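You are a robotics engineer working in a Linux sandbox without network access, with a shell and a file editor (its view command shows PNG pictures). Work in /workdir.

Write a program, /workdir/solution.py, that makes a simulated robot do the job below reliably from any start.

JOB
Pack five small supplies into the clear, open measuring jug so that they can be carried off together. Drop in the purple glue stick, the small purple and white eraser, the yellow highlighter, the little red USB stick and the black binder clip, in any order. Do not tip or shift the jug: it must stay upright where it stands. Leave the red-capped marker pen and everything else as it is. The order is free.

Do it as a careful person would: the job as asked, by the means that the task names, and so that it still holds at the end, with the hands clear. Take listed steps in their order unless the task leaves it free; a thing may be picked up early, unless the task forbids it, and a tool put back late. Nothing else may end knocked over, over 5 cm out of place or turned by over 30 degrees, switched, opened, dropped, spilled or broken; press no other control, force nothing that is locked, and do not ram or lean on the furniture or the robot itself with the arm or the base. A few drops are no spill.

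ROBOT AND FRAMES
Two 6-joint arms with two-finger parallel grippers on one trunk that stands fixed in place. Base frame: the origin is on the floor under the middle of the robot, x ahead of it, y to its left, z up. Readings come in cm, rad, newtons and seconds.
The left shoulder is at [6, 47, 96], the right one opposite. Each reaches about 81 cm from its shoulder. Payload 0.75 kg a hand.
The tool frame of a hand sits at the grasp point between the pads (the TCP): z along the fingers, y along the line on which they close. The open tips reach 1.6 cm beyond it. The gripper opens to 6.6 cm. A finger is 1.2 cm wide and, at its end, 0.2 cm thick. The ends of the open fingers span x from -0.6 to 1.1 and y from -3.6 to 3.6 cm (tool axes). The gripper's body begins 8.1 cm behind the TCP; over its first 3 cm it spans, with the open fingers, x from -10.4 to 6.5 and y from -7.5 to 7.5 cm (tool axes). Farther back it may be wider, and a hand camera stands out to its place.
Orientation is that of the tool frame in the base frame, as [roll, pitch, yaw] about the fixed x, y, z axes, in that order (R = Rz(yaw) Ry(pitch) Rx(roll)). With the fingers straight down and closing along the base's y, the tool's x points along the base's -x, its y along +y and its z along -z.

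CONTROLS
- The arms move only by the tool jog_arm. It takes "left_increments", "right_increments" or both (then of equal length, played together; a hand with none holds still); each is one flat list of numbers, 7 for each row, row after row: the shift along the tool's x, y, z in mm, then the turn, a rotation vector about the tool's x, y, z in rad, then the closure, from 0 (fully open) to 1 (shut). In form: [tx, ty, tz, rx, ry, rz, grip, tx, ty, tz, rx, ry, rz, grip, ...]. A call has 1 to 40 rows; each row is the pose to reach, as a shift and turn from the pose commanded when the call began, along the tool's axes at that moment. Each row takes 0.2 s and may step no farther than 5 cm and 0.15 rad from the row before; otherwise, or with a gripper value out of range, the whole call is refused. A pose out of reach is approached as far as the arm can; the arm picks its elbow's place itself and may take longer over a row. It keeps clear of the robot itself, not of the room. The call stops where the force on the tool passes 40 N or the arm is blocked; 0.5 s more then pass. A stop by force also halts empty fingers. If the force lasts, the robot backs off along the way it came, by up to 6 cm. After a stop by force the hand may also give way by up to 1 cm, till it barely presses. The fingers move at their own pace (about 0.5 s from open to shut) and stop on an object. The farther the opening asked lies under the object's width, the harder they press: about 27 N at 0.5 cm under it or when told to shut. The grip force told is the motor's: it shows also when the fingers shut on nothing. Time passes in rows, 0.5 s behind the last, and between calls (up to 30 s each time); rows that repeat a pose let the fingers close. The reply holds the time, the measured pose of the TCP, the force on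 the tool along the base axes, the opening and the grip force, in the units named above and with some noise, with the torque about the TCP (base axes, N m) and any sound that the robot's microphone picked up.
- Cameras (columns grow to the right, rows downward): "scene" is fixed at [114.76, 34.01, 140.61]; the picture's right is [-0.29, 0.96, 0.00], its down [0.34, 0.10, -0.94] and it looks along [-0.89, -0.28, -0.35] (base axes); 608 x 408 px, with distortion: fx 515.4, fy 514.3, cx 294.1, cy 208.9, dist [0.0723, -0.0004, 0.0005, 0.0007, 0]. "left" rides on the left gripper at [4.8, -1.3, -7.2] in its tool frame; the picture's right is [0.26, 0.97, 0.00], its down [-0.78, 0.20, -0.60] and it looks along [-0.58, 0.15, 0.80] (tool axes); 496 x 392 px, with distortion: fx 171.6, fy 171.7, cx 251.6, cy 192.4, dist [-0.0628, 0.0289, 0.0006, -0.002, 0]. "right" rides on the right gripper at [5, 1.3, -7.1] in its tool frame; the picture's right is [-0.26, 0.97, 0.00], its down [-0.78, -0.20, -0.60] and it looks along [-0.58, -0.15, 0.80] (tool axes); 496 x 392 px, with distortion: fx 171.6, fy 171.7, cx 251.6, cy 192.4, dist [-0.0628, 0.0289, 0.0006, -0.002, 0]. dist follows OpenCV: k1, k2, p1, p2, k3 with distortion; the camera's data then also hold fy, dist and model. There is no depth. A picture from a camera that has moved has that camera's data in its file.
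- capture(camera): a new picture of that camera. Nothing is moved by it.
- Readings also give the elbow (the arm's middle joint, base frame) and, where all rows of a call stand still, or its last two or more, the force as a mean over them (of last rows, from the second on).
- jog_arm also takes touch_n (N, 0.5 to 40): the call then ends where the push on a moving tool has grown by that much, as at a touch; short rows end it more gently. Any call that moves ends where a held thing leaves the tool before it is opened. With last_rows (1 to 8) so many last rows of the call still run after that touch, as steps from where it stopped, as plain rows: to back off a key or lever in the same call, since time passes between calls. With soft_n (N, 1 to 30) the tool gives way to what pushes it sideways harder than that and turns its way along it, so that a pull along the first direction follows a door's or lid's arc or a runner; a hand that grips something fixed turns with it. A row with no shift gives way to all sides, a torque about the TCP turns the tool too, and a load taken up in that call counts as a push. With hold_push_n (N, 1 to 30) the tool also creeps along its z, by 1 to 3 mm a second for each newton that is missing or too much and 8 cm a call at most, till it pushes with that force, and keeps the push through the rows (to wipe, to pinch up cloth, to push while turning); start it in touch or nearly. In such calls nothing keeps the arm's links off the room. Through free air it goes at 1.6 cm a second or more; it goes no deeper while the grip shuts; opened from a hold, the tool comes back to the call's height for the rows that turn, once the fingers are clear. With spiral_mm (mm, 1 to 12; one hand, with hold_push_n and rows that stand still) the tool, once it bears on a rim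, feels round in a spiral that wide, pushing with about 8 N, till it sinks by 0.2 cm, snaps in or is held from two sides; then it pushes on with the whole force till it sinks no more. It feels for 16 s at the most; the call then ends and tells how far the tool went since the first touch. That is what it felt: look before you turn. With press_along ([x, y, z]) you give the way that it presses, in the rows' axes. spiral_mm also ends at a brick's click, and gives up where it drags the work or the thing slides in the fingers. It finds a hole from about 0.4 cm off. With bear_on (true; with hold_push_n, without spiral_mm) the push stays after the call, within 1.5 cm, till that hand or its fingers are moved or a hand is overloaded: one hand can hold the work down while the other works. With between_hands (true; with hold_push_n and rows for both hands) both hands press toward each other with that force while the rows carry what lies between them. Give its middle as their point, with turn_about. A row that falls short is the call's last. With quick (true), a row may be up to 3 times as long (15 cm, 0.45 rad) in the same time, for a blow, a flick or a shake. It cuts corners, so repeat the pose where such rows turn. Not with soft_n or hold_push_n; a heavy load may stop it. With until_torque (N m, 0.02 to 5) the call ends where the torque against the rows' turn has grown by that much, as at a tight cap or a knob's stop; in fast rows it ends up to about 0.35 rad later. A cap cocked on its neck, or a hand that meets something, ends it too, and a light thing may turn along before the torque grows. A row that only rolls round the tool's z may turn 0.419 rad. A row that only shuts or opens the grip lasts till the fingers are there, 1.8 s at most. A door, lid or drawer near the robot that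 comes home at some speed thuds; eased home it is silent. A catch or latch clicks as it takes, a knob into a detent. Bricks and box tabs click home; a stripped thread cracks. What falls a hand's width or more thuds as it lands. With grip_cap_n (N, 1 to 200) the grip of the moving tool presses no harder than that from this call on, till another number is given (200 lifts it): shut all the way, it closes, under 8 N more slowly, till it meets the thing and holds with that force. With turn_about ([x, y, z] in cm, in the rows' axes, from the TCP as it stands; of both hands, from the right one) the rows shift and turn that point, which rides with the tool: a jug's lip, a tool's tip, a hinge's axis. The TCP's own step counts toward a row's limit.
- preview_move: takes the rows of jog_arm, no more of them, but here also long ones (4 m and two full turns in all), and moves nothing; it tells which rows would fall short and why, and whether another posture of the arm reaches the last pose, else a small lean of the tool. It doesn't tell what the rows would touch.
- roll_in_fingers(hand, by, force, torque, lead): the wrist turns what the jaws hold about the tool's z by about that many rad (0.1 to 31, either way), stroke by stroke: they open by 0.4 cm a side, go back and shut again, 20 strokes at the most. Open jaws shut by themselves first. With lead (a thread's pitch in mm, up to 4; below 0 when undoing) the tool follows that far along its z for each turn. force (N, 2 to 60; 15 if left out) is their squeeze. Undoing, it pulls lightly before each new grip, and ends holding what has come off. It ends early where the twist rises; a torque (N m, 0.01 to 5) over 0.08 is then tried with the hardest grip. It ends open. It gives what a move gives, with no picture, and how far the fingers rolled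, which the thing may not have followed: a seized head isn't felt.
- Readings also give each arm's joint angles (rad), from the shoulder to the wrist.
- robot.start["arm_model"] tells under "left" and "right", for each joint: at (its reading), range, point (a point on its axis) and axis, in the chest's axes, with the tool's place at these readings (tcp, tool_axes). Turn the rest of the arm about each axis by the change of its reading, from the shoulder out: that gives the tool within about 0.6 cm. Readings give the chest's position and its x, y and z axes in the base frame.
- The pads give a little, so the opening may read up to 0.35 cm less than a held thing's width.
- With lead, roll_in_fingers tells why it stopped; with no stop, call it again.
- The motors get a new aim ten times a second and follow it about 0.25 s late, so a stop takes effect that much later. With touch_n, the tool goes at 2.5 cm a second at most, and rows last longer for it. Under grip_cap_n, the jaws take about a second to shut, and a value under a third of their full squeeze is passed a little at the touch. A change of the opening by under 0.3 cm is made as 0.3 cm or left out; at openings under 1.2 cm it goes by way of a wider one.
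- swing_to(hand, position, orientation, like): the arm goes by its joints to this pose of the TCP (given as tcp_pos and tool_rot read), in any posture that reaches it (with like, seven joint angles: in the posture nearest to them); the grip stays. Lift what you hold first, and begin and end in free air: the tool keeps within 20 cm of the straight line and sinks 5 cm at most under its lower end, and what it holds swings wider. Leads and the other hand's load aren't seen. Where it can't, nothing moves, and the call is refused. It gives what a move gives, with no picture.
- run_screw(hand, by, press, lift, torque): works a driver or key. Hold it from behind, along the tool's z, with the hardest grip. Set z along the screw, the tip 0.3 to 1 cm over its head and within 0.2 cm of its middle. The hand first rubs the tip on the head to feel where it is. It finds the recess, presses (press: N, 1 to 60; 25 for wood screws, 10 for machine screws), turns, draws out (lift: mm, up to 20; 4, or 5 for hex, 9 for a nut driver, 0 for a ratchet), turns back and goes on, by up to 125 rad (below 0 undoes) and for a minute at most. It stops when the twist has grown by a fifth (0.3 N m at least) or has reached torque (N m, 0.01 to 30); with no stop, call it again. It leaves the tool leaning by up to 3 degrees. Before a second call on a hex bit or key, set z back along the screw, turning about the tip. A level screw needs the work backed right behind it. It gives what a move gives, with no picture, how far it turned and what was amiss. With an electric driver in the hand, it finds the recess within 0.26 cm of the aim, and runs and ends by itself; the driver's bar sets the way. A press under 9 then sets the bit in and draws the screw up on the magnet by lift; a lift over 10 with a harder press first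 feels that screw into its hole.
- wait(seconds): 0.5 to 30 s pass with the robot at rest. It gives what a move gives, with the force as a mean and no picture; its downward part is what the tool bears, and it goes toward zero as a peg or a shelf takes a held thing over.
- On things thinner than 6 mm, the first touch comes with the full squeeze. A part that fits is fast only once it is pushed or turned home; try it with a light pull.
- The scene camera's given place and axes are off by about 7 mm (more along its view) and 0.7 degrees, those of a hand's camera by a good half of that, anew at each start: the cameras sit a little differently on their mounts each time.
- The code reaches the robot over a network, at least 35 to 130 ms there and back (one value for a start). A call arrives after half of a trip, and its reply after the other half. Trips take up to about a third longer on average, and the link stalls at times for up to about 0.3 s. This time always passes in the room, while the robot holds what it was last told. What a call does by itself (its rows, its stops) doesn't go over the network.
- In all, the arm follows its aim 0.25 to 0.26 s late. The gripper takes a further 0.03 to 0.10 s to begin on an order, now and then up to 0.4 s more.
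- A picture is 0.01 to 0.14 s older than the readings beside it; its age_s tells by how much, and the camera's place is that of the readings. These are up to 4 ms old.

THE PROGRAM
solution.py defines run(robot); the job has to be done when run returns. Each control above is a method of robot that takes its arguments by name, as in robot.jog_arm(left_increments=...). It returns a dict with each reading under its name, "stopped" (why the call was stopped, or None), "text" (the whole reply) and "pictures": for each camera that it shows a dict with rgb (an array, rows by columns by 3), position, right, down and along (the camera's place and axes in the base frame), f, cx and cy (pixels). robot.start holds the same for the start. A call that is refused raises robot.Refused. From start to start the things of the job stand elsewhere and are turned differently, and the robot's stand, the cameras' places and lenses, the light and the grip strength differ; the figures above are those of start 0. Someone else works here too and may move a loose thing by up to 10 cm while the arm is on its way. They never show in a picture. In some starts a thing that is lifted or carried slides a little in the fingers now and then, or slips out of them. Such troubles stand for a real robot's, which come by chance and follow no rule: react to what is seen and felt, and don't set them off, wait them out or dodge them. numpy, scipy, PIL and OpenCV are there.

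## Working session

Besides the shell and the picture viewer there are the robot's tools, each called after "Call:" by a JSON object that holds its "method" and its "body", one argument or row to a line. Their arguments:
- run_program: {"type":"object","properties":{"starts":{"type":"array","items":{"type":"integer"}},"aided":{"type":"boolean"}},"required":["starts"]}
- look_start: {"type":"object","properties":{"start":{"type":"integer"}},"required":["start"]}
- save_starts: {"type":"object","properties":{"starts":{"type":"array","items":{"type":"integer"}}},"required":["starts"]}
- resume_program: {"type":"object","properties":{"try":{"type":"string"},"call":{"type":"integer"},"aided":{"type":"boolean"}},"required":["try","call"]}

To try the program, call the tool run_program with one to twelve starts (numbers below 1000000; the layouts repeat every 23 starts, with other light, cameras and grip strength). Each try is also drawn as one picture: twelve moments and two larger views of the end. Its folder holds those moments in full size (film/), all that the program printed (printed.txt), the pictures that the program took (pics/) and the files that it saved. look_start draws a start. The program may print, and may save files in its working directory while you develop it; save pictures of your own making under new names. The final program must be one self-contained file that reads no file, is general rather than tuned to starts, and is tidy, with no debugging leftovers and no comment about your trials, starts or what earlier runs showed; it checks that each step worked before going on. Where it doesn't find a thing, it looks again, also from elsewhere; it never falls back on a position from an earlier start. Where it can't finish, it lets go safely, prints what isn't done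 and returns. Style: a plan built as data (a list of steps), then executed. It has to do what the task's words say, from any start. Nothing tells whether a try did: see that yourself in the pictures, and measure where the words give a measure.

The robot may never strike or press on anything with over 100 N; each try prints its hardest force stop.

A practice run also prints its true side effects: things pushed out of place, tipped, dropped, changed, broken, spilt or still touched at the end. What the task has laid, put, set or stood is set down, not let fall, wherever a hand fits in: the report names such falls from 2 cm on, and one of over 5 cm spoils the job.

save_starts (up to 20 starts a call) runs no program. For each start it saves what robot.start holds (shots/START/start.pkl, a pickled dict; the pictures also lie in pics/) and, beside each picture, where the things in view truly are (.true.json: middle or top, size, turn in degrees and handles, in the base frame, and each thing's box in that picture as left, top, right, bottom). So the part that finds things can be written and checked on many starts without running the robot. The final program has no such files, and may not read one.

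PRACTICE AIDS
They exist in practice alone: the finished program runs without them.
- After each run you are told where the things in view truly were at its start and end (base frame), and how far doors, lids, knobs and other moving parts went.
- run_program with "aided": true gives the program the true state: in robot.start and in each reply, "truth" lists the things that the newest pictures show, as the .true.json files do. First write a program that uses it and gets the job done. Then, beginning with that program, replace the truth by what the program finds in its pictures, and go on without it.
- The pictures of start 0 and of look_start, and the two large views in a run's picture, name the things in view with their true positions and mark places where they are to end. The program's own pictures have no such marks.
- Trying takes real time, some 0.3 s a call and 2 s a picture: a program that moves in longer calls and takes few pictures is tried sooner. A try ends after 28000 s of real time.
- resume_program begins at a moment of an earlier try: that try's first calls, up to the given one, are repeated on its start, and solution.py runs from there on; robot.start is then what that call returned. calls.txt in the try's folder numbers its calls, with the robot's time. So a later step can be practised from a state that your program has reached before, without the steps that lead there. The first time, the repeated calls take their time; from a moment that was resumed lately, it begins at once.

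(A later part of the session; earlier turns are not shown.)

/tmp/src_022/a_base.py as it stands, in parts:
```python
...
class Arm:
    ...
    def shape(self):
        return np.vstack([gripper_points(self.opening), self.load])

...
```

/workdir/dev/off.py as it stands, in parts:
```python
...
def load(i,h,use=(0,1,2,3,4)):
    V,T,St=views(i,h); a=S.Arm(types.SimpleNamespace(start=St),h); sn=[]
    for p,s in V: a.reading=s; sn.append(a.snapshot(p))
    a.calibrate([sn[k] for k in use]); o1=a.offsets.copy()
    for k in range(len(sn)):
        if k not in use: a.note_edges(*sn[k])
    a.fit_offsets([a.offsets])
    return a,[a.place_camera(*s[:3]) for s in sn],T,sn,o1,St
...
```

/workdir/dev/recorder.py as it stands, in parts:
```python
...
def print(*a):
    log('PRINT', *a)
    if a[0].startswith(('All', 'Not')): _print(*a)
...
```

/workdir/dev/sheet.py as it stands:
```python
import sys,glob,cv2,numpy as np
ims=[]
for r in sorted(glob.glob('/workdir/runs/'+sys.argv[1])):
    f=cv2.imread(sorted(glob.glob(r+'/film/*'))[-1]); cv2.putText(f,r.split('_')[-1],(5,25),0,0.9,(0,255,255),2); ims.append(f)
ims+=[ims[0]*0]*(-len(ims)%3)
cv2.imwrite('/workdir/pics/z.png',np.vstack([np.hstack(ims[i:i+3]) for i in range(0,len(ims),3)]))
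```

Call:
{"method": "run_program", "body": {
  "starts": [2311,2312,2313,2314,2315,2316,2317,2318,2319,2320,2321,2322]
}}

```text
start 2311: the program ran to its end; ended at 302 s after 200 calls; force stops 0; side effects: none; picture: runs/022_start2311/film.png
truly, at the start (base frame, cm): glue stick middle [59.0, 19.9, 89.8], turned 39.0 degrees; measuring jug middle [51.6, -3.6, 92.2], turned -178.0 degrees; eraser middle [45.5, 7.4, 85.6], turned 173.0 degrees; highlighter middle [57.0, -17.4, 85.8], turned 114.0 degrees; usb stick middle [39.8, -14.7, 85.4], turned 118.0 degrees; binder clip middle [49.7, -34.9, 85.8], turned -141.0 degrees; marker pen middle [49.0, 22.0, 85.9], turned 0.0 degrees
truly, at the end (base frame, cm): glue stick middle [52.0, -4.6, 91.5], turned -56.0 degrees; measuring jug middle [51.6, -3.6, 92.2], turned -178.0 degrees; eraser middle [55.8, -5.1, 88.5], turned -142.0 degrees; highlighter middle [53.2, -3.3, 89.9], turned -133.0 degrees; binder clip middle [55.3, -3.2, 92.8], turned 165.0 degrees; marker pen middle [49.0, 22.0, 85.9], turned 0.0 degrees
truly, parts that move: pen case lid turns from 0 (shut) to 100 (open) degrees: -0 at the start, -0 to -0 on the way, -0 at the end; pen case lid turns from 0 (shut) to 100 (open) degrees: -0 at the start, -0 to -0 on the way, -0 at the end; pen case lid turns from 0 (shut) to 100 (open) degrees: -0 at the start, -0 to -0 on the way, -0 at the end; pen button slides from 0 (shut) to 5 (open) mm: -0 at the start, -0 to -0 on the way, -0 at the end; main switch turns from 0 (shut) to 90 (open) degrees: 90 at the start, 90 to 90 on the way, 90 at the end
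grip: the fingers did not get the USB stick
All five supplies are in the jug.

start 2312: the program ran to its end; ended at 303 s after 209 calls; force stops 0; side effects: none; picture: runs/022_start2312/film.png
truly, at the start (base frame, cm): glue stick middle [60.1, 8.9, 89.8], turned -151.0 degrees; measuring jug middle [43.4, 2.0, 92.2], turned -102.0 degrees; eraser middle [42.0, 24.2, 85.6], turned -134.0 degrees; highlighter middle [55.1, -16.6, 85.8], turned -4.0 degrees; usb stick middle [38.7, -17.2, 85.4], turned 78.0 degrees; binder clip middle [44.3, -16.2, 85.8], turned 152.0 degrees; marker pen middle [49.0, 32.0, 85.9], turned 0.0 degrees
truly, at the end (base frame, cm): glue stick middle [45.8, 3.0, 89.8], turned -99.0 degrees; measuring jug middle [43.4, 2.0, 92.2], turned -102.0 degrees; highlighter middle [42.5, 4.7, 90.0], turned -121.0 degrees; marker pen middle [49.0, 32.0, 85.9], turned 0.0 degrees
truly, parts that move: pen case lid turns from 0 (shut) to 100 (open) degrees: -0 at the start, -0 to -0 on the way, -0 at the end; pen button slides from 0 (shut) to 5 (open) mm: -0 at the start, -0 to -0 on the way, -0 at the end; pen case lid turns from 0 (shut) to 100 (open) degrees: -0 at the start, -0 to -0 on the way, -0 at the end; pen case lid turns from 0 (shut) to 100 (open) degrees: -0 at the start, -0 to -0 on the way, -0 at the end; main switch turns from 0 (shut) to 90 (open) degrees: 90 at the start, 90 to 90 on the way, 90 at the end; emergency stop slides from 0 (shut) to 8 (open) mm: 0 at the start, 0 to 0 on the way, 0 at the end
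All five supplies are in the jug.

start 2313: the program ran to its end; ended at 286 s after 183 calls; force stops 0; side effects: none; picture: runs/022_start2313/film.png
truly, at the start (base frame, cm): glue stick middle [59.2, 10.1, 89.8], turned -47.0 degrees; measuring jug middle [42.1, 3.1, 92.2], turned 3.0 degrees; eraser middle [43.8, 18.5, 85.6], turned 76.0 degrees; highlighter middle [60.3, -25.5, 85.8], turned 8.0 degrees; usb stick middle [52.7, -10.6, 85.4], turned 147.0 degrees; binder clip middle [41.8, -34.3, 85.8], turned 10.0 degrees; marker pen middle [49.0, 32.0, 85.9], turned 0.0 degrees
truly, at the end (base frame, cm): glue stick middle [40.1, 1.8, 91.5], turned -104.0 degrees; measuring jug middle [42.0, 3.1, 92.2], turned 3.0 degrees; highlighter middle [40.9, 3.0, 90.0], turned -129.0 degrees; marker pen middle [49.0, 32.0, 85.9], turned 0.0 degrees
truly, parts that move: pen case lid turns from 0 (shut) to 100 (open) degrees: -0 at the start, -0 to -0 on the way, -0 at the end; pen button slides from 0 (shut) to 5 (open) mm: -0 at the start, -0 to -0 on the way, -0 at the end; pen case lid turns from 0 (shut) to 100 (open) degrees: -0 at the start, -0 to -0 on the way, -0 at the end; pen case lid turns from 0 (shut) to 100 (open) degrees: -0 at the start, -0 to -0 on the way, -0 at the end; main switch turns from 0 (shut) to 90 (open) degrees: 90 at the start, 90 to 90 on the way, 90 at the end
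All five supplies are in the jug.

start 2314: the program ran to its end; ended at 276 s after 185 calls; force stops 0; side effects: none; picture: runs/022_start2314/film.png
truly, at the start (base frame, cm): glue stick middle [47.9, 19.6, 89.8], turned -117.0 degrees; measuring jug middle [39.0, 3.5, 92.2], turned -90.0 degrees; eraser middle [38.6, 16.8, 85.6], turned 82.0 degrees; highlighter middle [35.8, -19.0, 85.8], turned 14.0 degrees; usb stick middle [39.0, -9.1, 85.4], turned -147.0 degrees; binder clip middle [32.3, -32.5, 85.8], turned -178.0 degrees; marker pen middle [39.0, 32.0, 85.9], turned 0.0 degrees; ink pad middle [61.0, 53.0, 85.8], turned -90.0 degrees; index card middle [58.0, 35.0, 85.1], turned -86.0 degrees
truly, at the end (base frame, cm): glue stick middle [39.2, 5.1, 88.6], turned -136.0 degrees; measuring jug middle [39.0, 3.5, 92.2], turned -90.0 degrees; highlighter middle [37.5, 6.2, 90.1], turned -111.0 degrees; usb stick middle [40.2, 3.7, 89.7], turned -159.0 degrees; marker pen middle [39.0, 32.0, 85.9], turned 0.0 degrees; index card middle [58.0, 35.0, 85.1], turned -86.0 degrees; ink pad middle [61.0, 53.0, 85.8], turned -90.0 degrees
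truly, parts that move: pen case lid turns from 0 (shut) to 100 (open) degrees: -0 at the start, -0 to -0 on the way, -0 at the end; pen case lid turns from 0 (shut) to 100 (open) degrees: -0 at the start, -0 to -0 on the way, -0 at the end; pen case lid turns from 0 (shut) to 100 (open) degrees: -0 at the start, -0 to -0 on the way, -0 at the end; emergency stop slides from 0 (shut) to 8 (open) mm: 0 at the start, 0 to 0 on the way, 0 at the end; main switch turns from 0 (shut) to 90 (open) degrees: 90 at the start, 90 to 90 on the way, 90 at the end
hover: the hand has no room at the USB stick
All five supplies are in the jug.

start 2315: the program ran to its end; ended at 298 s after 203 calls; force stops 0; side effects: none; picture: runs/022_start2315/film.png
truly, at the start (base frame, cm): glue stick middle [40.3, 19.7, 89.8], turned 102.0 degrees; measuring jug middle [41.8, 3.3, 92.2], turned -72.0 degrees; eraser middle [32.8, 27.3, 85.6], turned 38.0 degrees; highlighter middle [54.6, -5.6, 85.8], turned 96.0 degrees; usb stick middle [35.5, -12.5, 85.4], turned 16.0 degrees; binder clip middle [46.4, -28.8, 85.8], turned 65.0 degrees; marker pen middle [44.0, 32.0, 85.9], turned 0.0 degrees
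truly, at the end (base frame, cm): glue stick middle [40.2, 3.1, 89.6], turned 120.0 degrees; measuring jug middle [41.8, 3.3, 92.2], turned -72.0 degrees; eraser middle [39.2, 6.2, 88.4], turned 77.0 degrees; highlighter middle [42.4, 4.7, 90.1], turned -103.0 degrees; usb stick middle [39.4, 4.3, 91.4], turned 13.0 degrees; marker pen middle [44.0, 32.0, 85.9], turned 0.0 degrees
truly, parts that move: pen case lid turns from 0 (shut) to 100 (open) degrees: -0 at the start, -0 to -0 on the way, -0 at the end; pen case lid turns from 0 (shut) to 100 (open) degrees: -0 at the start, -0 to -0 on the way, -0 at the end; pen case lid turns from 0 (shut) to 100 (open) degrees: -0 at the start, -0 to -0 on the way, -0 at the end; emergency stop slides from 0 (shut) to 8 (open) mm: 0 at the start, 0 to 0 on the way, 0 at the end; pen button slides from 0 (shut) to 5 (open) mm: -0 at the start, -0 to -0 on the way, -0 at the end; top drawer unit drawer slides from 0 (shut) to 455 (open) mm: 0 at the start, 0 to 0 on the way, 0 at the end; main switch turns from 0 (shut) to 90 (open) degrees: 90 at the start, 90 to 90 on the way, 90 at the end
choose_grasp: no hand can get at the highlighter
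choose_grasp: no hand can get at the highlighter
choose_grasp: no hand can get at the highlighter
All five supplies are in the jug.

start 2316: the program ran to its end; ended at 249 s after 170 calls; force stops 0; side effects: none; picture: runs/022_start2316/film.png
truly, at the start (base frame, cm): glue stick middle [49.6, 11.7, 89.8], turned -70.0 degrees; measuring jug middle [29.6, 1.4, 92.2], turned 88.0 degrees; eraser middle [39.4, 17.8, 85.6], turned 64.0 degrees; highlighter middle [46.6, -24.4, 85.8], turned -71.0 degrees; usb stick middle [43.1, -13.3, 85.4], turned -81.0 degrees; binder clip middle [28.3, -36.8, 85.8], turned -22.0 degrees; marker pen middle [39.0, 27.0, 85.9], turned 0.0 degrees; ink pad middle [61.0, 48.0, 85.8], turned -90.0 degrees
truly, at the end (base frame, cm): glue stick middle [28.5, -2.1, 89.8], turned -93.0 degrees; measuring jug middle [29.6, 1.4, 92.2], turned 88.0 degrees; highlighter middle [30.6, -0.2, 90.1], turned -106.0 degrees; marker pen middle [39.0, 27.0, 85.9], turned 0.0 degrees; ink pad middle [61.0, 48.0, 85.8], turned -90.0 degrees; index card middle [58.0, 30.0, 85.1], turned -86.0 degrees
truly, parts that move: pen case lid turns from 0 (shut) to 100 (open) degrees: -0 at the start, -0 to -0 on the way, -0 at the end; pen case lid turns from 0 (shut) to 100 (open) degrees: -0 at the start, -0 to -0 on the way, -0 at the end; pen case lid turns from 0 (shut) to 100 (open) degrees: -0 at the start, -0 to -0 on the way, -0 at the end; emergency stop slides from 0 (shut) to 8 (open) mm: 0 at the start, 0 to 0 on the way, 0 at the end; pen button slides from 0 (shut) to 5 (open) mm: -0 at the start, -0 to -0 on the way, -0 at the end; main switch turns from 0 (shut) to 90 (open) degrees: 90 at the start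, 90 to 90 on the way, 90 at the end
All five supplies are in the jug.

start 2317: the program ran to its end; ended at 308 s after 196 calls; force stops 0; side effects: none; picture: runs/022_start2317/film.png
truly, at the start (base frame, cm): glue stick middle [55.1, 29.4, 89.8], turned -61.0 degrees; measuring jug middle [38.3, 4.9, 92.2], turned 121.0 degrees; eraser middle [33.4, 23.7, 85.6], turned -93.0 degrees; highlighter middle [48.5, -12.5, 85.8], turned -29.0 degrees; usb stick middle [38.1, -20.3, 85.4], turned -41.0 degrees; binder clip middle [47.6, -25.4, 85.8], turned -74.0 degrees
truly, at the end (base frame, cm): glue stick middle [38.2, 1.8, 90.3], turned -99.0 degrees; measuring jug middle [38.2, 4.9, 92.2], turned 121.0 degrees; eraser middle [37.3, 4.9, 88.6], turned 129.0 degrees; highlighter middle [40.2, 3.3, 90.2], turned -117.0 degrees; marker pen middle [44.0, 32.0, 85.9], turned 0.0 degrees
truly, parts that move: pen case lid turns from 0 (shut) to 100 (open) degrees: -0 at the start, -0 to -0 on the way, -0 at the end; pen case lid turns from 0 (shut) to 100 (open) degrees: -0 at the start, -0 to -0 on the way, -0 at the end; pen case lid turns from 0 (shut) to 100 (open) degrees: -0 at the start, -0 to -0 on the way, -0 at the end; pen button slides from 0 (shut) to 5 (open) mm: -0 at the start, -0 to -0 on the way, -0 at the end; main switch turns from 0 (shut) to 90 (open) degrees: 90 at the start, 90 to 90 on the way, 90 at the end
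close_in: the eraser is not where it was
All five supplies are in the jug.

start 2318: the program ran to its end; ended at 296 s after 193 calls; force stops 0; side effects: none; picture: runs/022_start2318/film.png
truly, at the start (base frame, cm): glue stick middle [56.2, 12.4, 89.8], turned 58.0 degrees; measuring jug middle [38.5, -1.4, 92.2], turned -11.0 degrees; eraser middle [42.0, 17.2, 85.6], turned -124.0 degrees; highlighter middle [50.0, -30.7, 85.8], turned -16.0 degrees; usb stick middle [40.9, -17.2, 85.4], turned -33.0 degrees; binder clip middle [31.8, -32.8, 85.8], turned 0.0 degrees; marker pen middle [44.0, 27.0, 85.9], turned 0.0 degrees
truly, at the end (base frame, cm): glue stick middle [38.0, -1.2, 89.0], turned 22.0 degrees; measuring jug middle [38.5, -1.4, 92.2], turned -11.0 degrees; eraser middle [36.2, -3.6, 89.4], turned 163.0 degrees; highlighter middle [36.3, -0.6, 90.1], turned -111.0 degrees; usb stick middle [39.5, -1.7, 90.1], turned -112.0 degrees; binder clip middle [40.0, -3.4, 90.6], turned 72.0 degrees; marker pen middle [44.0, 27.0, 85.9], turned 0.0 degrees
truly, parts that move: pen case lid turns from 0 (shut) to 100 (open) degrees: -0 at the start, -0 to -0 on the way, -0 at the end; pen case lid turns from 0 (shut) to 100 (open) degrees: -0 at the start, -0 to -0 on the way, -0 at the end; pen case lid turns from 0 (shut) to 100 (open) degrees: -0 at the start, -0 to -0 on the way, -0 at the end; emergency stop slides from 0 (shut) to 8 (open) mm: 0 at the start, 0 to 0 on the way, 0 at the end; pen button slides from 0 (shut) to 5 (open) mm: -0 at the start, -0 to -0 on the way, -0 at the end; main switch turns from 0 (shut) to 90 (open) degrees: 90 at the start, 90 to 90 on the way, 90 at the end
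close_in: the highlighter does not show well where it was
All five supplies are in the jug.

start 2319: the program ran to its end; ended at 276 s after 183 calls; force stops 0; side effects: none; picture: runs/022_start2319/film.png
truly, at the start (base frame, cm): glue stick middle [35.6, 6.4, 89.8], turned -125.0 degrees; measuring jug middle [37.2, -5.9, 92.2], turned -82.0 degrees; eraser middle [42.5, 12.0, 85.6], turned 54.0 degrees; highlighter middle [49.1, -16.8, 85.8], turned -82.0 degrees; usb stick middle [33.0, -29.3, 85.4], turned -100.0 degrees; binder clip middle [50.4, -37.6, 85.8], turned -95.0 degrees; marker pen middle [44.0, 22.0, 85.9], turned 0.0 degrees
truly, at the end (base frame, cm): glue stick middle [38.2, -4.4, 89.2], turned -148.0 degrees; measuring jug middle [37.2, -6.0, 92.2], turned -82.0 degrees; eraser middle [36.1, -7.0, 89.3], turned -18.0 degrees; highlighter middle [36.1, -4.1, 89.8], turned -91.0 degrees; usb stick middle [37.8, -5.1, 91.0], turned -143.0 degrees; binder clip middle [39.3, -6.4, 90.4], turned 68.0 degrees; marker pen middle [44.0, 22.0, 85.9], turned 0.0 degrees
truly, parts that move: pen case lid turns from 0 (shut) to 100 (open) degrees: -0 at the start, -0 to -0 on the way, -0 at the end; pen case lid turns from 0 (shut) to 100 (open) degrees: -0 at the start, -0 to -0 on the way, -0 at the end; pen case lid turns from 0 (shut) to 100 (open) degrees: -0 at the start, -0 to -0 on the way, -0 at the end; pen button slides from 0 (shut) to 5 (open) mm: -0 at the start, -0 to -0 on the way, -0 at the end; main switch turns from 0 (shut) to 90 (open) degrees: 90 at the start, 90 to 90 on the way, 90 at the end
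All five supplies are in the jug.

start 2320: the program ran to its end; ended at 303 s after 204 calls; force stops 0; side effects: none; picture: runs/022_start2320/film.png
truly, at the start (base frame, cm): glue stick middle [47.3, 19.3, 89.8], turned -166.0 degrees; measuring jug middle [33.6, 0.6, 92.2], turned 97.0 degrees; eraser middle [30.0, 18.3, 85.6], turned 172.0 degrees; highlighter middle [40.4, -20.2, 85.8], turned -10.0 degrees; usb stick middle [30.3, -25.9, 85.4], turned 119.0 degrees; binder clip middle [37.5, -30.1, 85.8], turned 31.0 degrees; marker pen middle [39.0, 27.0, 85.9], turned 0.0 degrees; ink pad middle [61.0, 48.0, 85.8], turned -90.0 degrees
truly, at the end (base frame, cm): glue stick middle [33.5, -2.7, 91.0], turned -139.0 degrees; measuring jug middle [33.6, 0.6, 92.2], turned 97.0 degrees; eraser middle [32.2, 1.8, 88.5], turned -33.0 degrees; highlighter middle [34.7, -1.0, 90.0], turned -117.0 degrees; marker pen middle [39.0, 27.0, 85.9], turned 0.0 degrees; ink pad middle [61.0, 48.0, 85.8], turned -90.0 degrees; index card middle [58.0, 30.0, 85.1], turned -86.0 degrees
truly, parts that move: pen case lid turns from 0 (shut) to 100 (open) degrees: -0 at the start, -0 to -0 on the way, -0 at the end; pen case lid turns from 0 (shut) to 100 (open) degrees: -0 at the start, -0 to -0 on the way, -0 at the end; pen case lid turns from 0 (shut) to 100 (open) degrees: -0 at the start, -0 to -0 on the way, -0 at the end; emergency stop slides from 0 (shut) to 8 (open) mm: 0 at the start, 0 to 0 on the way, 0 at the end; top drawer unit drawer slides from 0 (shut) to 455 (open) mm: 0 at the start, 0 to 0 on the way, 0 at the end; main switch turns from 0 (shut) to 90 (open) degrees: 90 at the start, 90 to 90 on the way, 90 at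 the end
All five supplies are in the jug.

start 2321: the program ran to its end; ended at 286 s after 175 calls; force stops 0; side effects: none; picture: runs/022_start2321/film.png
truly, at the start (base frame, cm): glue stick middle [53.2, 16.7, 89.8], turned -3.0 degrees; measuring jug middle [50.4, -2.9, 92.2], turned 171.0 degrees; eraser middle [39.5, 15.5, 85.6], turned 60.0 degrees; highlighter middle [54.6, -32.0, 85.8], turned -141.0 degrees; usb stick middle [52.9, -15.1, 85.4], turned 137.0 degrees; binder clip middle [51.1, -42.6, 85.8], turned 45.0 degrees; marker pen middle [49.0, 22.0, 85.9], turned 0.0 degrees
truly, at the end (base frame, cm): glue stick middle [50.7, -2.9, 91.6], turned -4.0 degrees; measuring jug middle [50.3, -2.9, 92.2], turned 171.0 degrees; eraser middle [53.2, -4.7, 94.5], turned 114.0 degrees; highlighter middle [52.2, -3.3, 90.0], turned 42.0 degrees; binder clip middle [53.4, -3.1, 95.3], turned 131.0 degrees; marker pen middle [49.0, 22.0, 85.9], turned 0.0 degrees
truly, parts that move: pen case lid turns from 0 (shut) to 100 (open) degrees: -0 at the start, -0 to -0 on the way, -0 at the end; pen case lid turns from 0 (shut) to 100 (open) degrees: -0 at the start, -0 to -0 on the way, -0 at the end; pen case lid turns from 0 (shut) to 100 (open) degrees: -0 at the start, -0 to -0 on the way, -0 at the end; emergency stop slides from 0 (shut) to 8 (open) mm: 0 at the start, 0 to 0 on the way, 0 at the end; pen button slides from 0 (shut) to 5 (open) mm: -0 at the start, -0 to -0 on the way, -0 at the end
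All five supplies are in the jug.

start 2322: the program ran to its end; ended at 351 s after 242 calls; force stops 0; side effects: none; picture: runs/022_start2322/film.png
truly, at the start (base frame, cm): glue stick middle [43.1, 17.8, 89.8], turned 100.0 degrees; measuring jug middle [42.0, 0.0, 92.2], turned -114.0 degrees; eraser middle [32.7, 16.9, 85.6], turned 140.0 degrees; highlighter middle [45.7, -22.1, 85.8], turned 179.0 degrees; usb stick middle [43.3, -15.8, 85.4], turned 179.0 degrees; binder clip middle [49.6, -31.1, 85.8], turned -176.0 degrees; marker pen middle [44.0, 27.0, 85.9], turned 0.0 degrees
truly, at the end (base frame, cm): glue stick middle [41.2, 0.6, 90.9], turned 58.0 degrees; measuring jug middle [42.0, 0.0, 92.2], turned -115.0 degrees; eraser middle [45.3, 1.1, 88.3], turned 11.0 degrees; highlighter middle [42.1, 2.3, 89.8], turned 54.0 degrees; marker pen middle [44.0, 27.0, 85.9], turned 0.0 degrees
truly, parts that move: pen case lid turns from 0 (shut) to 100 (open) degrees: -0 at the start, -0 to -0 on the way, -0 at the end; pen case lid turns from 0 (shut) to 100 (open) degrees: -0 at the start, -0 to -0 on the way, -0 at the end; pen case lid turns from 0 (shut) to 100 (open) degrees: -0 at the start, -0 to -0 on the way, -0 at the end; top drawer unit drawer slides from 0 (shut) to 455 (open) mm: 0 at the start, 0 to 0 on the way, 0 at the end; main switch turns from 0 (shut) to 90 (open) degrees: 90 at the start, 90 to 90 on the way, 90 at the end; emergency stop slides from 0 (shut) to 8 (open) mm: 0 at the start, 0 to 0 on the way, 0 at the end
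close_in: the highlighter is not where it was
All five supplies are in the jug.
```

```bash
cd /workdir/dev; python sheet.py '022*'; ls ../runs/022_start2312 ../runs/022_start2312/film; ls ../runs/022_start2312/pics | tail -40 | tr '\n' ' '; tail -45 ../runs/022_start2312/calls.txt | cut -c1-160
```

```text
../runs/022_start2312:
calls.txt
film
film.png
pics
printed.txt
solution.py

../runs/022_start2312/film:
00_0s.png
01_17s.png
02_41s.png
03_67s.png
04_84s.png
05_104s.png
06_127s.png
07_153s.png
08_184s.png
09_228s.png
10_270s.png
11_303s.png
176_left.json 176_left.png 178_left.json 178_left.png 181_left.json 181_left.png 183_left.json 183_left.png 187_right.json 187_right.png 190_right.json 190_right.png 199_right.json 199_right.png 214_right.json 214_right.png 217_right.json 217_right.png 219_right.json 219_right.png 221_right.json 221_right.png 223_right.json 223_right.png 227_left.json 227_left.png 229_left.json 229_left.png 231_left.json 231_left.png 233_left.json 233_left.png 235_left.json 235_left.png 237_left.json 237_left.png 239_left.json 239_left.png 241_left.json 241_left.png 165 249.8 s jog_arm
166 250.8 s jog_arm
167 253.3 s jog_arm
168 254.1 s jog_arm
169 254.1 s capture
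170 255.9 s jog_arm
171 256.9 s jog_arm
172 257.8 s jog_arm
173 258.8 s jog_arm
174 259.6 s jog_arm
175 261.1 s jog_arm
176 262.1 s jog_arm
177 263.0 s jog_arm
178 264.8 s jog_arm
179 266.8 s jog_arm
180 267.9 s jog_arm
181 269.6 s jog_arm
182 269.6 s capture
183 273.1 s jog_arm
184 274.4 s jog_arm
185 274.5 s capture
186 276.0 s jog_arm
187 276.0 s capture
188 278.3 s jog_arm
189 278.3 s capture
190 279.8 s jog_arm
191 279.9 s capture
192 283.3 s jog_arm
193 287.1 s jog_arm
194 287.1 s capture
195 288.8 s jog_arm
196 288.9 s capture
197 290.4 s jog_arm
198 290.4 s capture
199 291.9 s jog_arm
200 291.9 s capture
201 293.6 s jog_arm
202 293.7 s capture
203 295.1 s jog_arm
204 295.2 s capture
205 297.3 s jog_arm
206 297.3 s capture
207 299.0 s jog_arm
208 299.1 s capture
209 303.4 s jog_arm
```

View /workdir/pics/z.png

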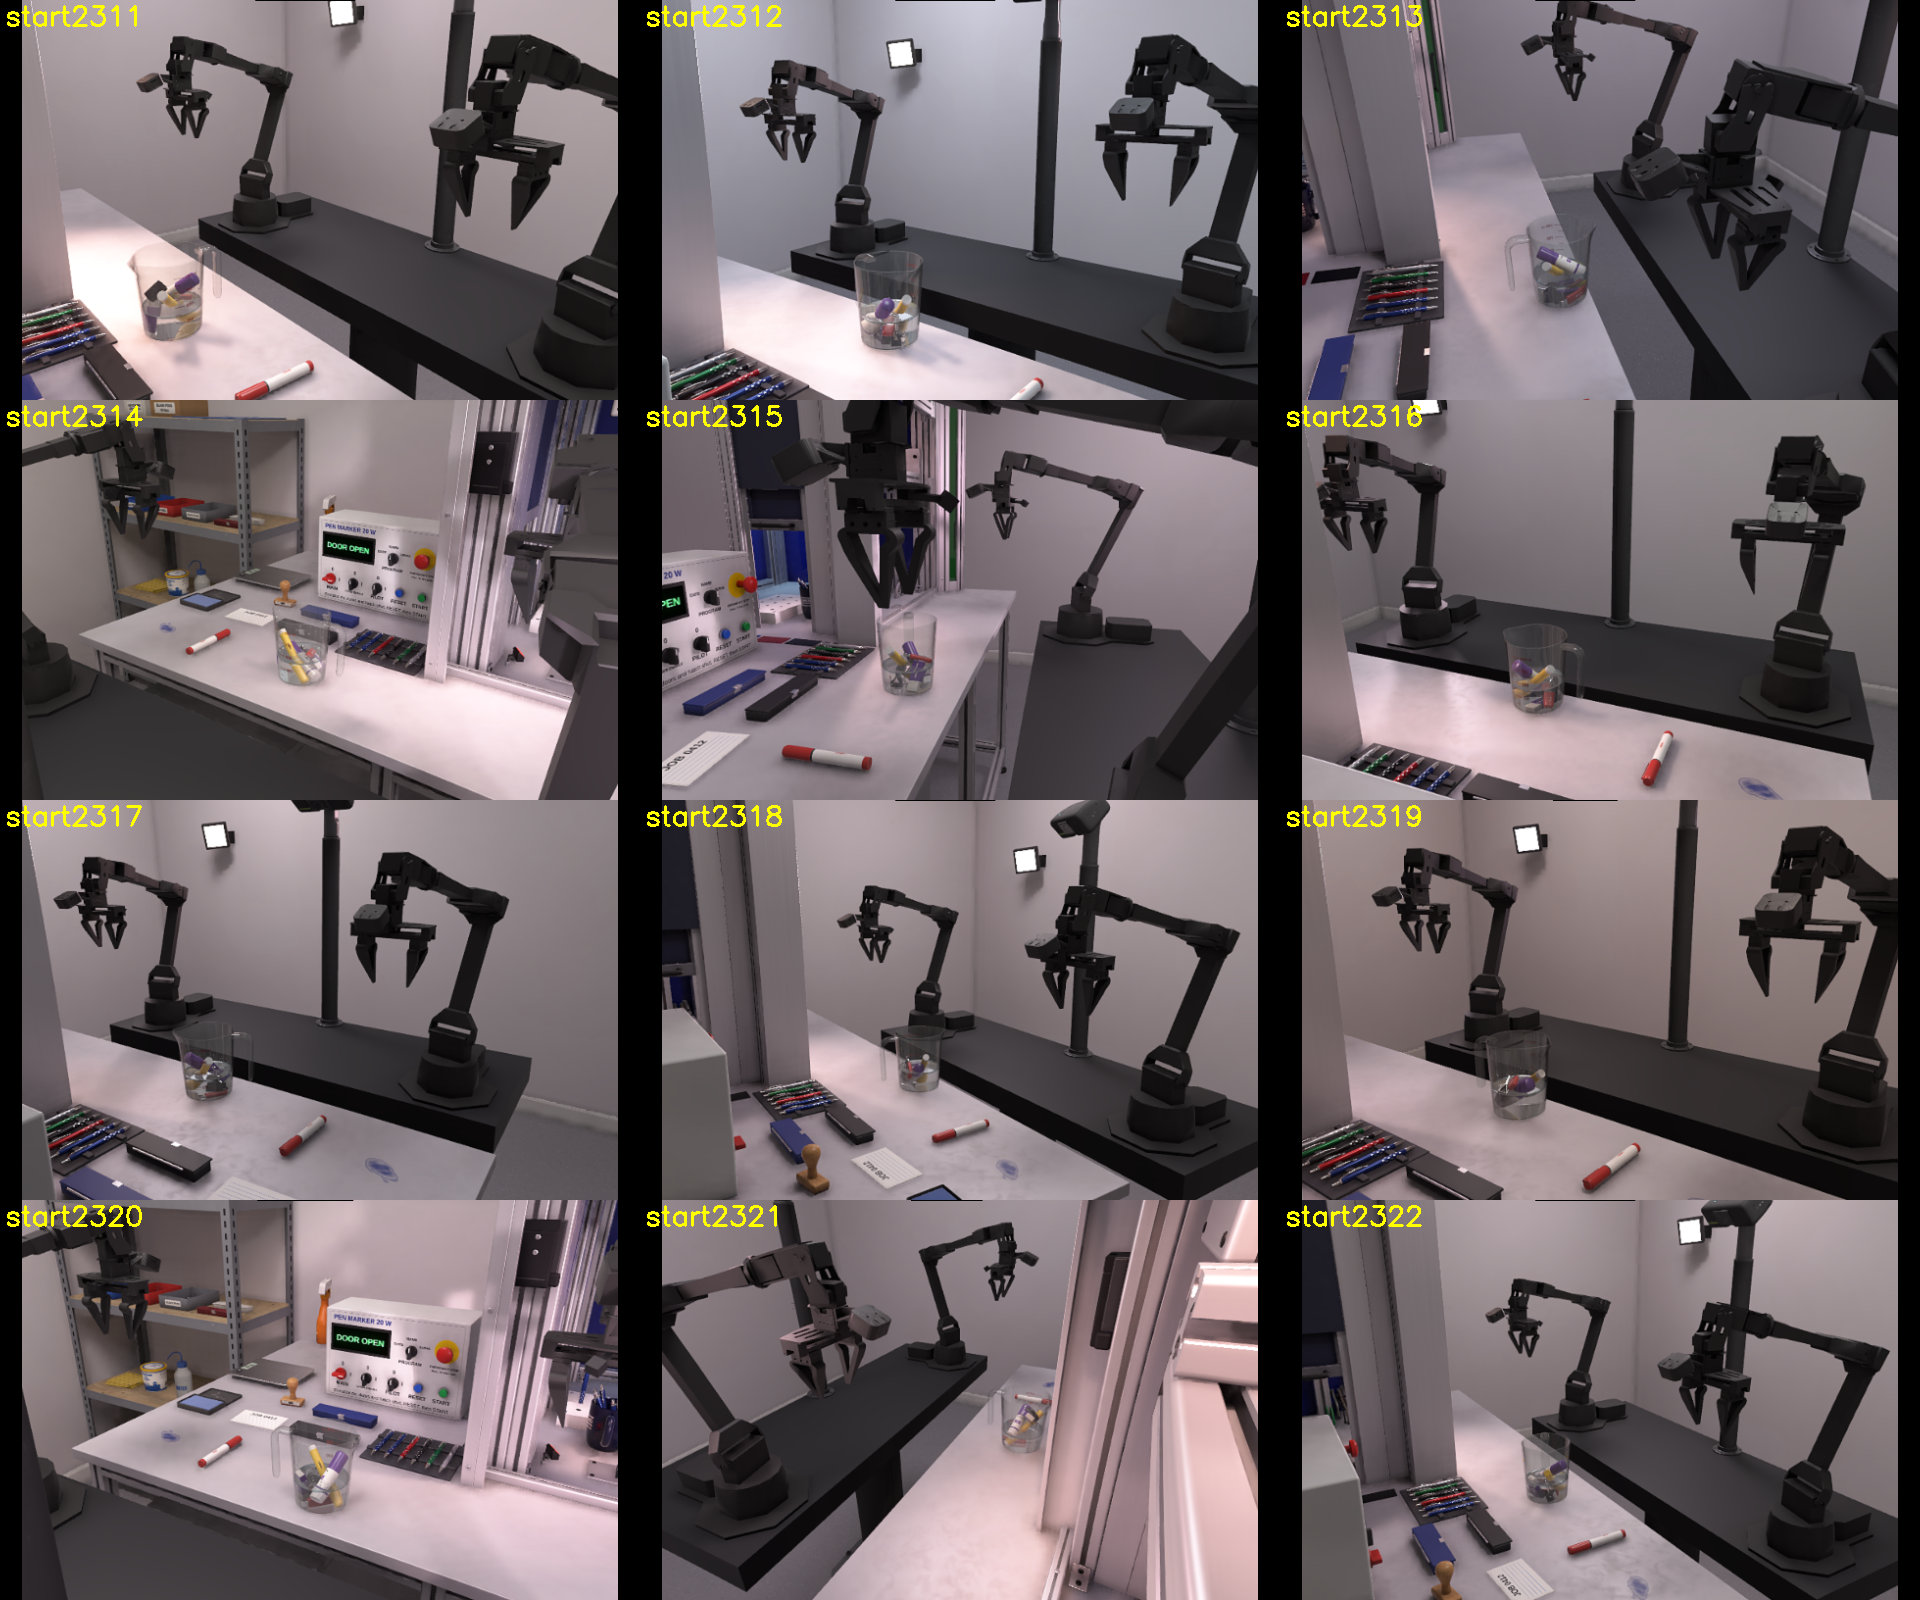

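```bash
cd /workdir/dev; cat ../runs/022_start2312/pics/241_left.json | head -c 600; echo; cat > closeups.py <<'E'
import sys,glob,json,cv2,numpy as np,pickle,os
# jug places by layout, from the saved starts' truth
def jug(n):
    for s in glob.glob('/workdir/shots/*'):
        if int(os.path.basename(s))%23==n%23:
            for f in glob.glob(s+'/pics/*.true.json'):
                d=json.load(open(f)); d=d if isinstance(d,list) else d.get('things',d)
                for t in d:
                    if 'jug' in json.dumps(t)[:60]: return np.array(t['middle'],float)
J={11:(51.6,-3.6,-178),12:(43.4,2,-102),13:(42.1,3.1,3),14:(39,3.5,-90),15:(41.8,3.3,-72),16:(29.6,1.4,88),17:(38.3,4.9,121),18:(38.5,-1.4,-11),19:(37.2,-5.9,-82),20:(33.6,.6,97),21:(50.4,-2.9,171),22:(42,0,-114)}
if os.path.exists('jugs_extra.json'): J.update({int(k):v for k,v in json.load(open('jugs_extra.json')).items()})
rows=[]
for r in sorted(glob.glob('/workdir/runs/'+sys.argv[1])):
    n=int(r.split('start')[-1]); x,y,a=J[n%23]; a=np.radians(a); c=np.array([x-1.4*np.cos(a),y-1.4*np.sin(a),90])
    fs=sorted(glob.glob(r+'/pics/*.json'))[-13:]
    tiles=[]
    for side in ('left','right'):
        best=[]
        for f in fs:
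            if side not in f: continue
            d=json.load(open(f)); p=c-np.array(d['position']); l=np.array([d['right'],d['down'],d['along']])@p
            u=l[:2]/l[2]*d['f']+[d['cx'],d['cy']]
            if l[2]>0 and 60<u[0]<436 and 50<u[1]<260: best.append((np.hypot(p[0],p[1])+0.02*abs(u[1]-150),f,u,7.5*d['f']/l[2]))
        best.sort(key=lambda b:b[0])
        for b in (best[:2]+[None]*2)[:2]:
            if b is None: tiles.append(np.zeros((240,240,3),np.uint8)); continue
            _,f,u,h=b; im=cv2.imread(f.replace('.json','.png')); s=120/h
            t=cv2.warpAffine(im,np.array([[s,0,120-s*u[0]],[0,s,120-s*u[1]]]),(240,240),flags=cv2.INTER_CUBIC)
            t=np.clip(t*(220/np.percentile(t,90)),0,255).astype(np.uint8); tiles.append(t)
    row=np.hstack(tiles); cv2.putText(row,str(n),(3,20),0,0.7,(255,0,0),2); rows.append(row)
rows+=[rows[0]*0]*(len(rows)%2)
cv2.imwrite('/workdir/pics/y.png',np.vstack([np.hstack(rows[i:i+2]) for i in range(0,len(rows),2)]))
E
python closeups.py '022*'
```

```text
{"position": [46.99, 42.32, 116.46], "right": [-0.13, 0.9913, 0.0208], "down": [0.7386, 0.0827, 0.669], "along": [0.6615, 0.1023, -0.7429], "f": 171.6, "cx": 251.6, "cy": 192.4, "fy": 171.7, "dist": [-0.0628, 0.0289, 0.0006, -0.002, 0], "model": "radial", "age_s": 0.038}
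```

View /workdir/pics/y.png

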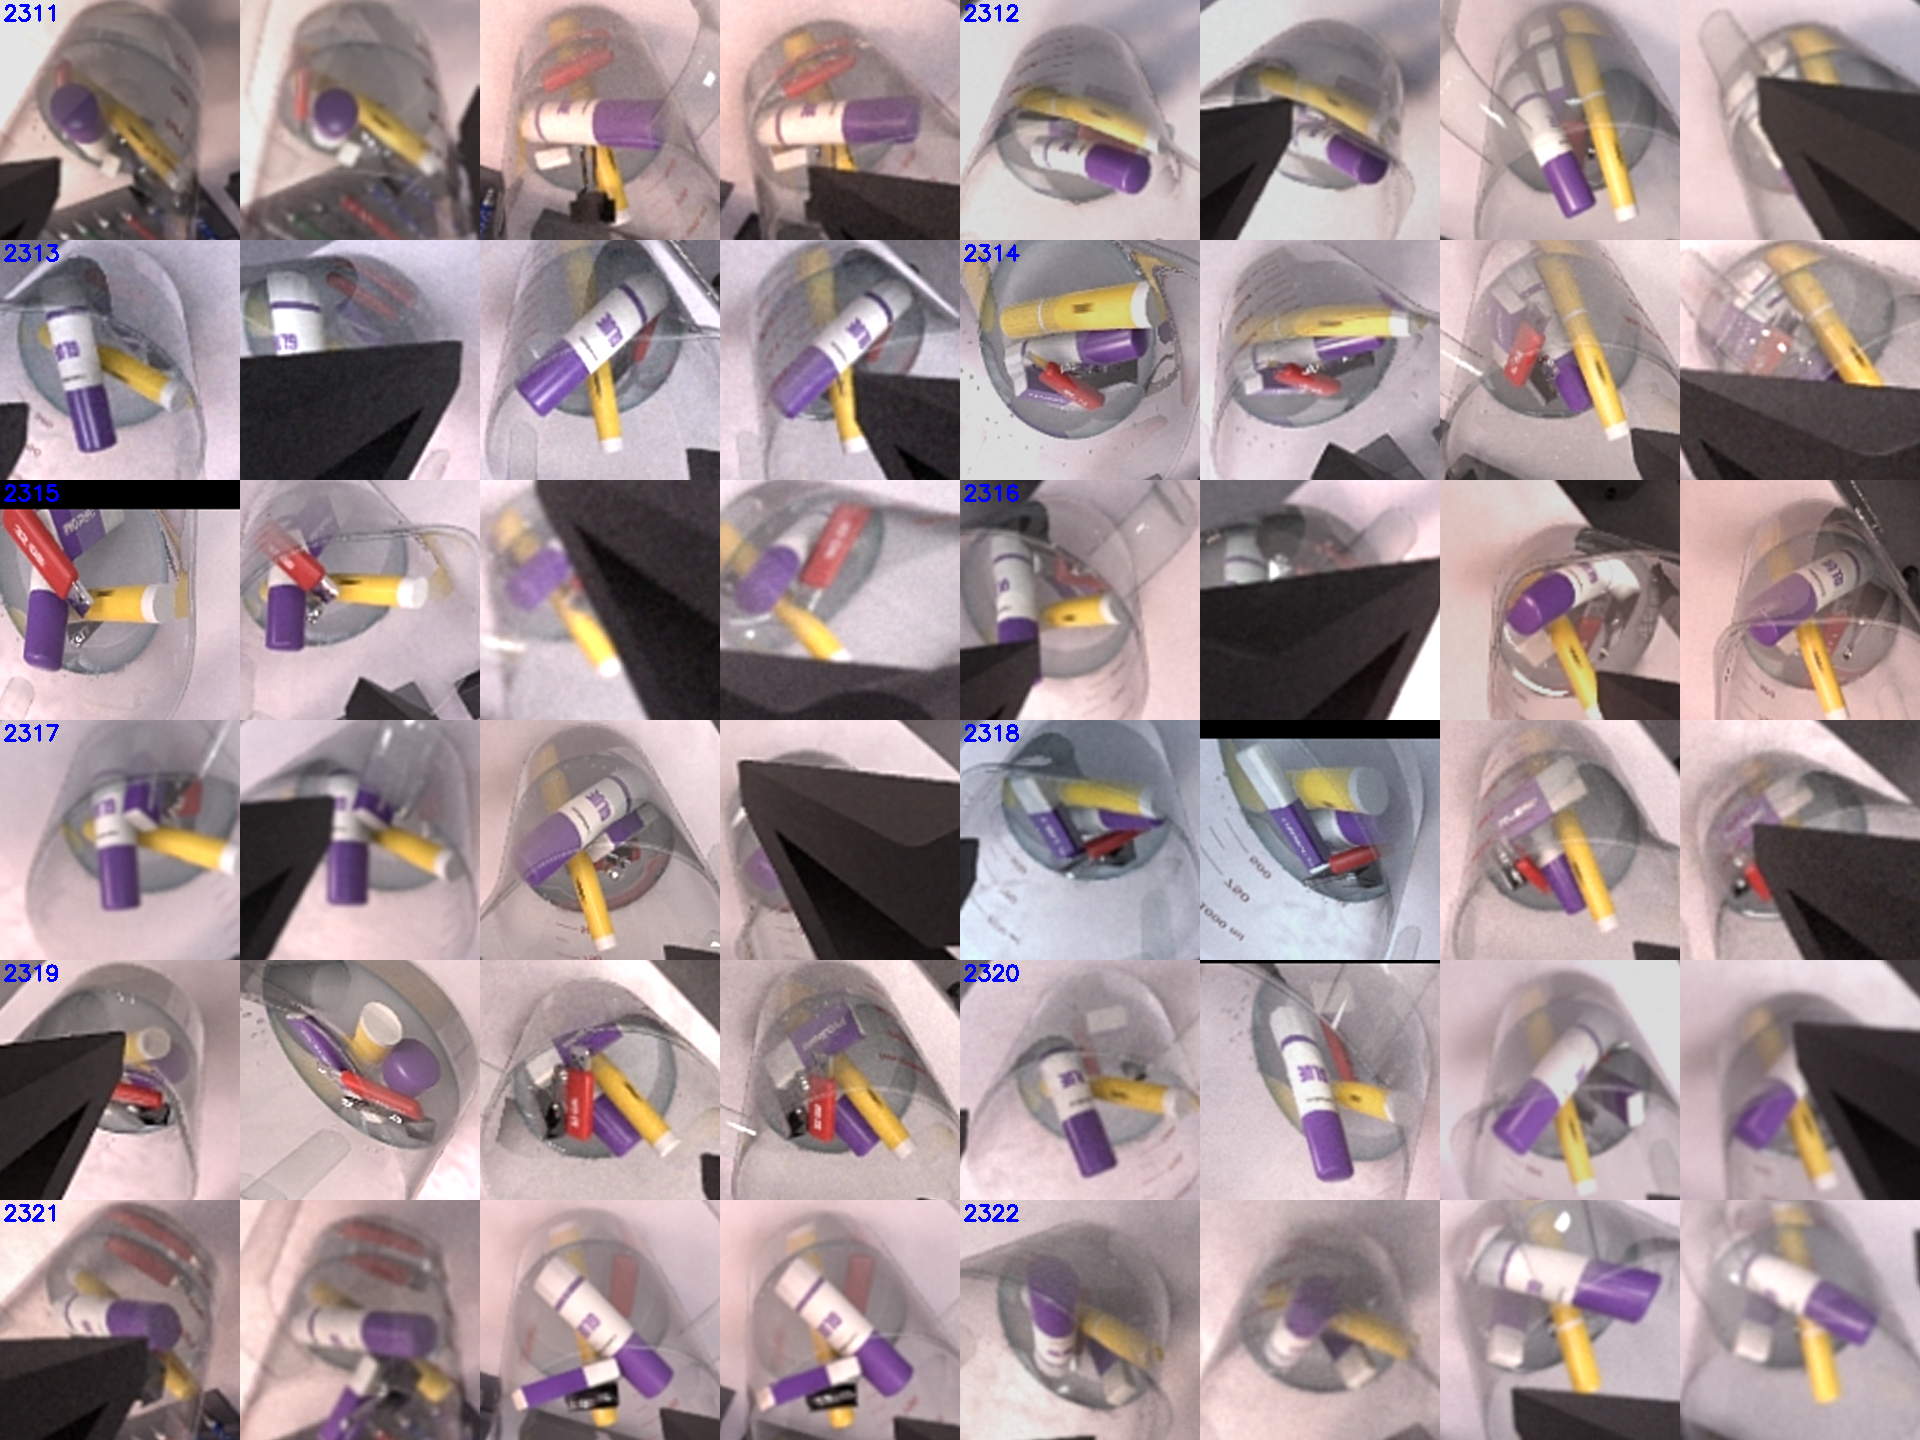

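```bash
cd /workdir/dev; python - <<'E'
import cv2,glob,numpy as np
im=cv2.imread('/workdir/runs/022_start2322/film.png'); print(im.shape)
f=cv2.imread(sorted(glob.glob('/workdir/runs/022_start2322/film/*'))[-1])
c=cv2.resize(f[220:315,220:315],None,fx=7,fy=7,interpolation=cv2.INTER_CUBIC)
h=im.shape[0]
b=im[int(h*0.55):]
b=cv2.resize(b,None,fx=c.shape[0]/b.shape[0],fy=c.shape[0]/b.shape[0])
cv2.imwrite('/workdir/pics/y.png',np.hstack([b,c]))
E
```

```text
(1000, 1280, 3)
```

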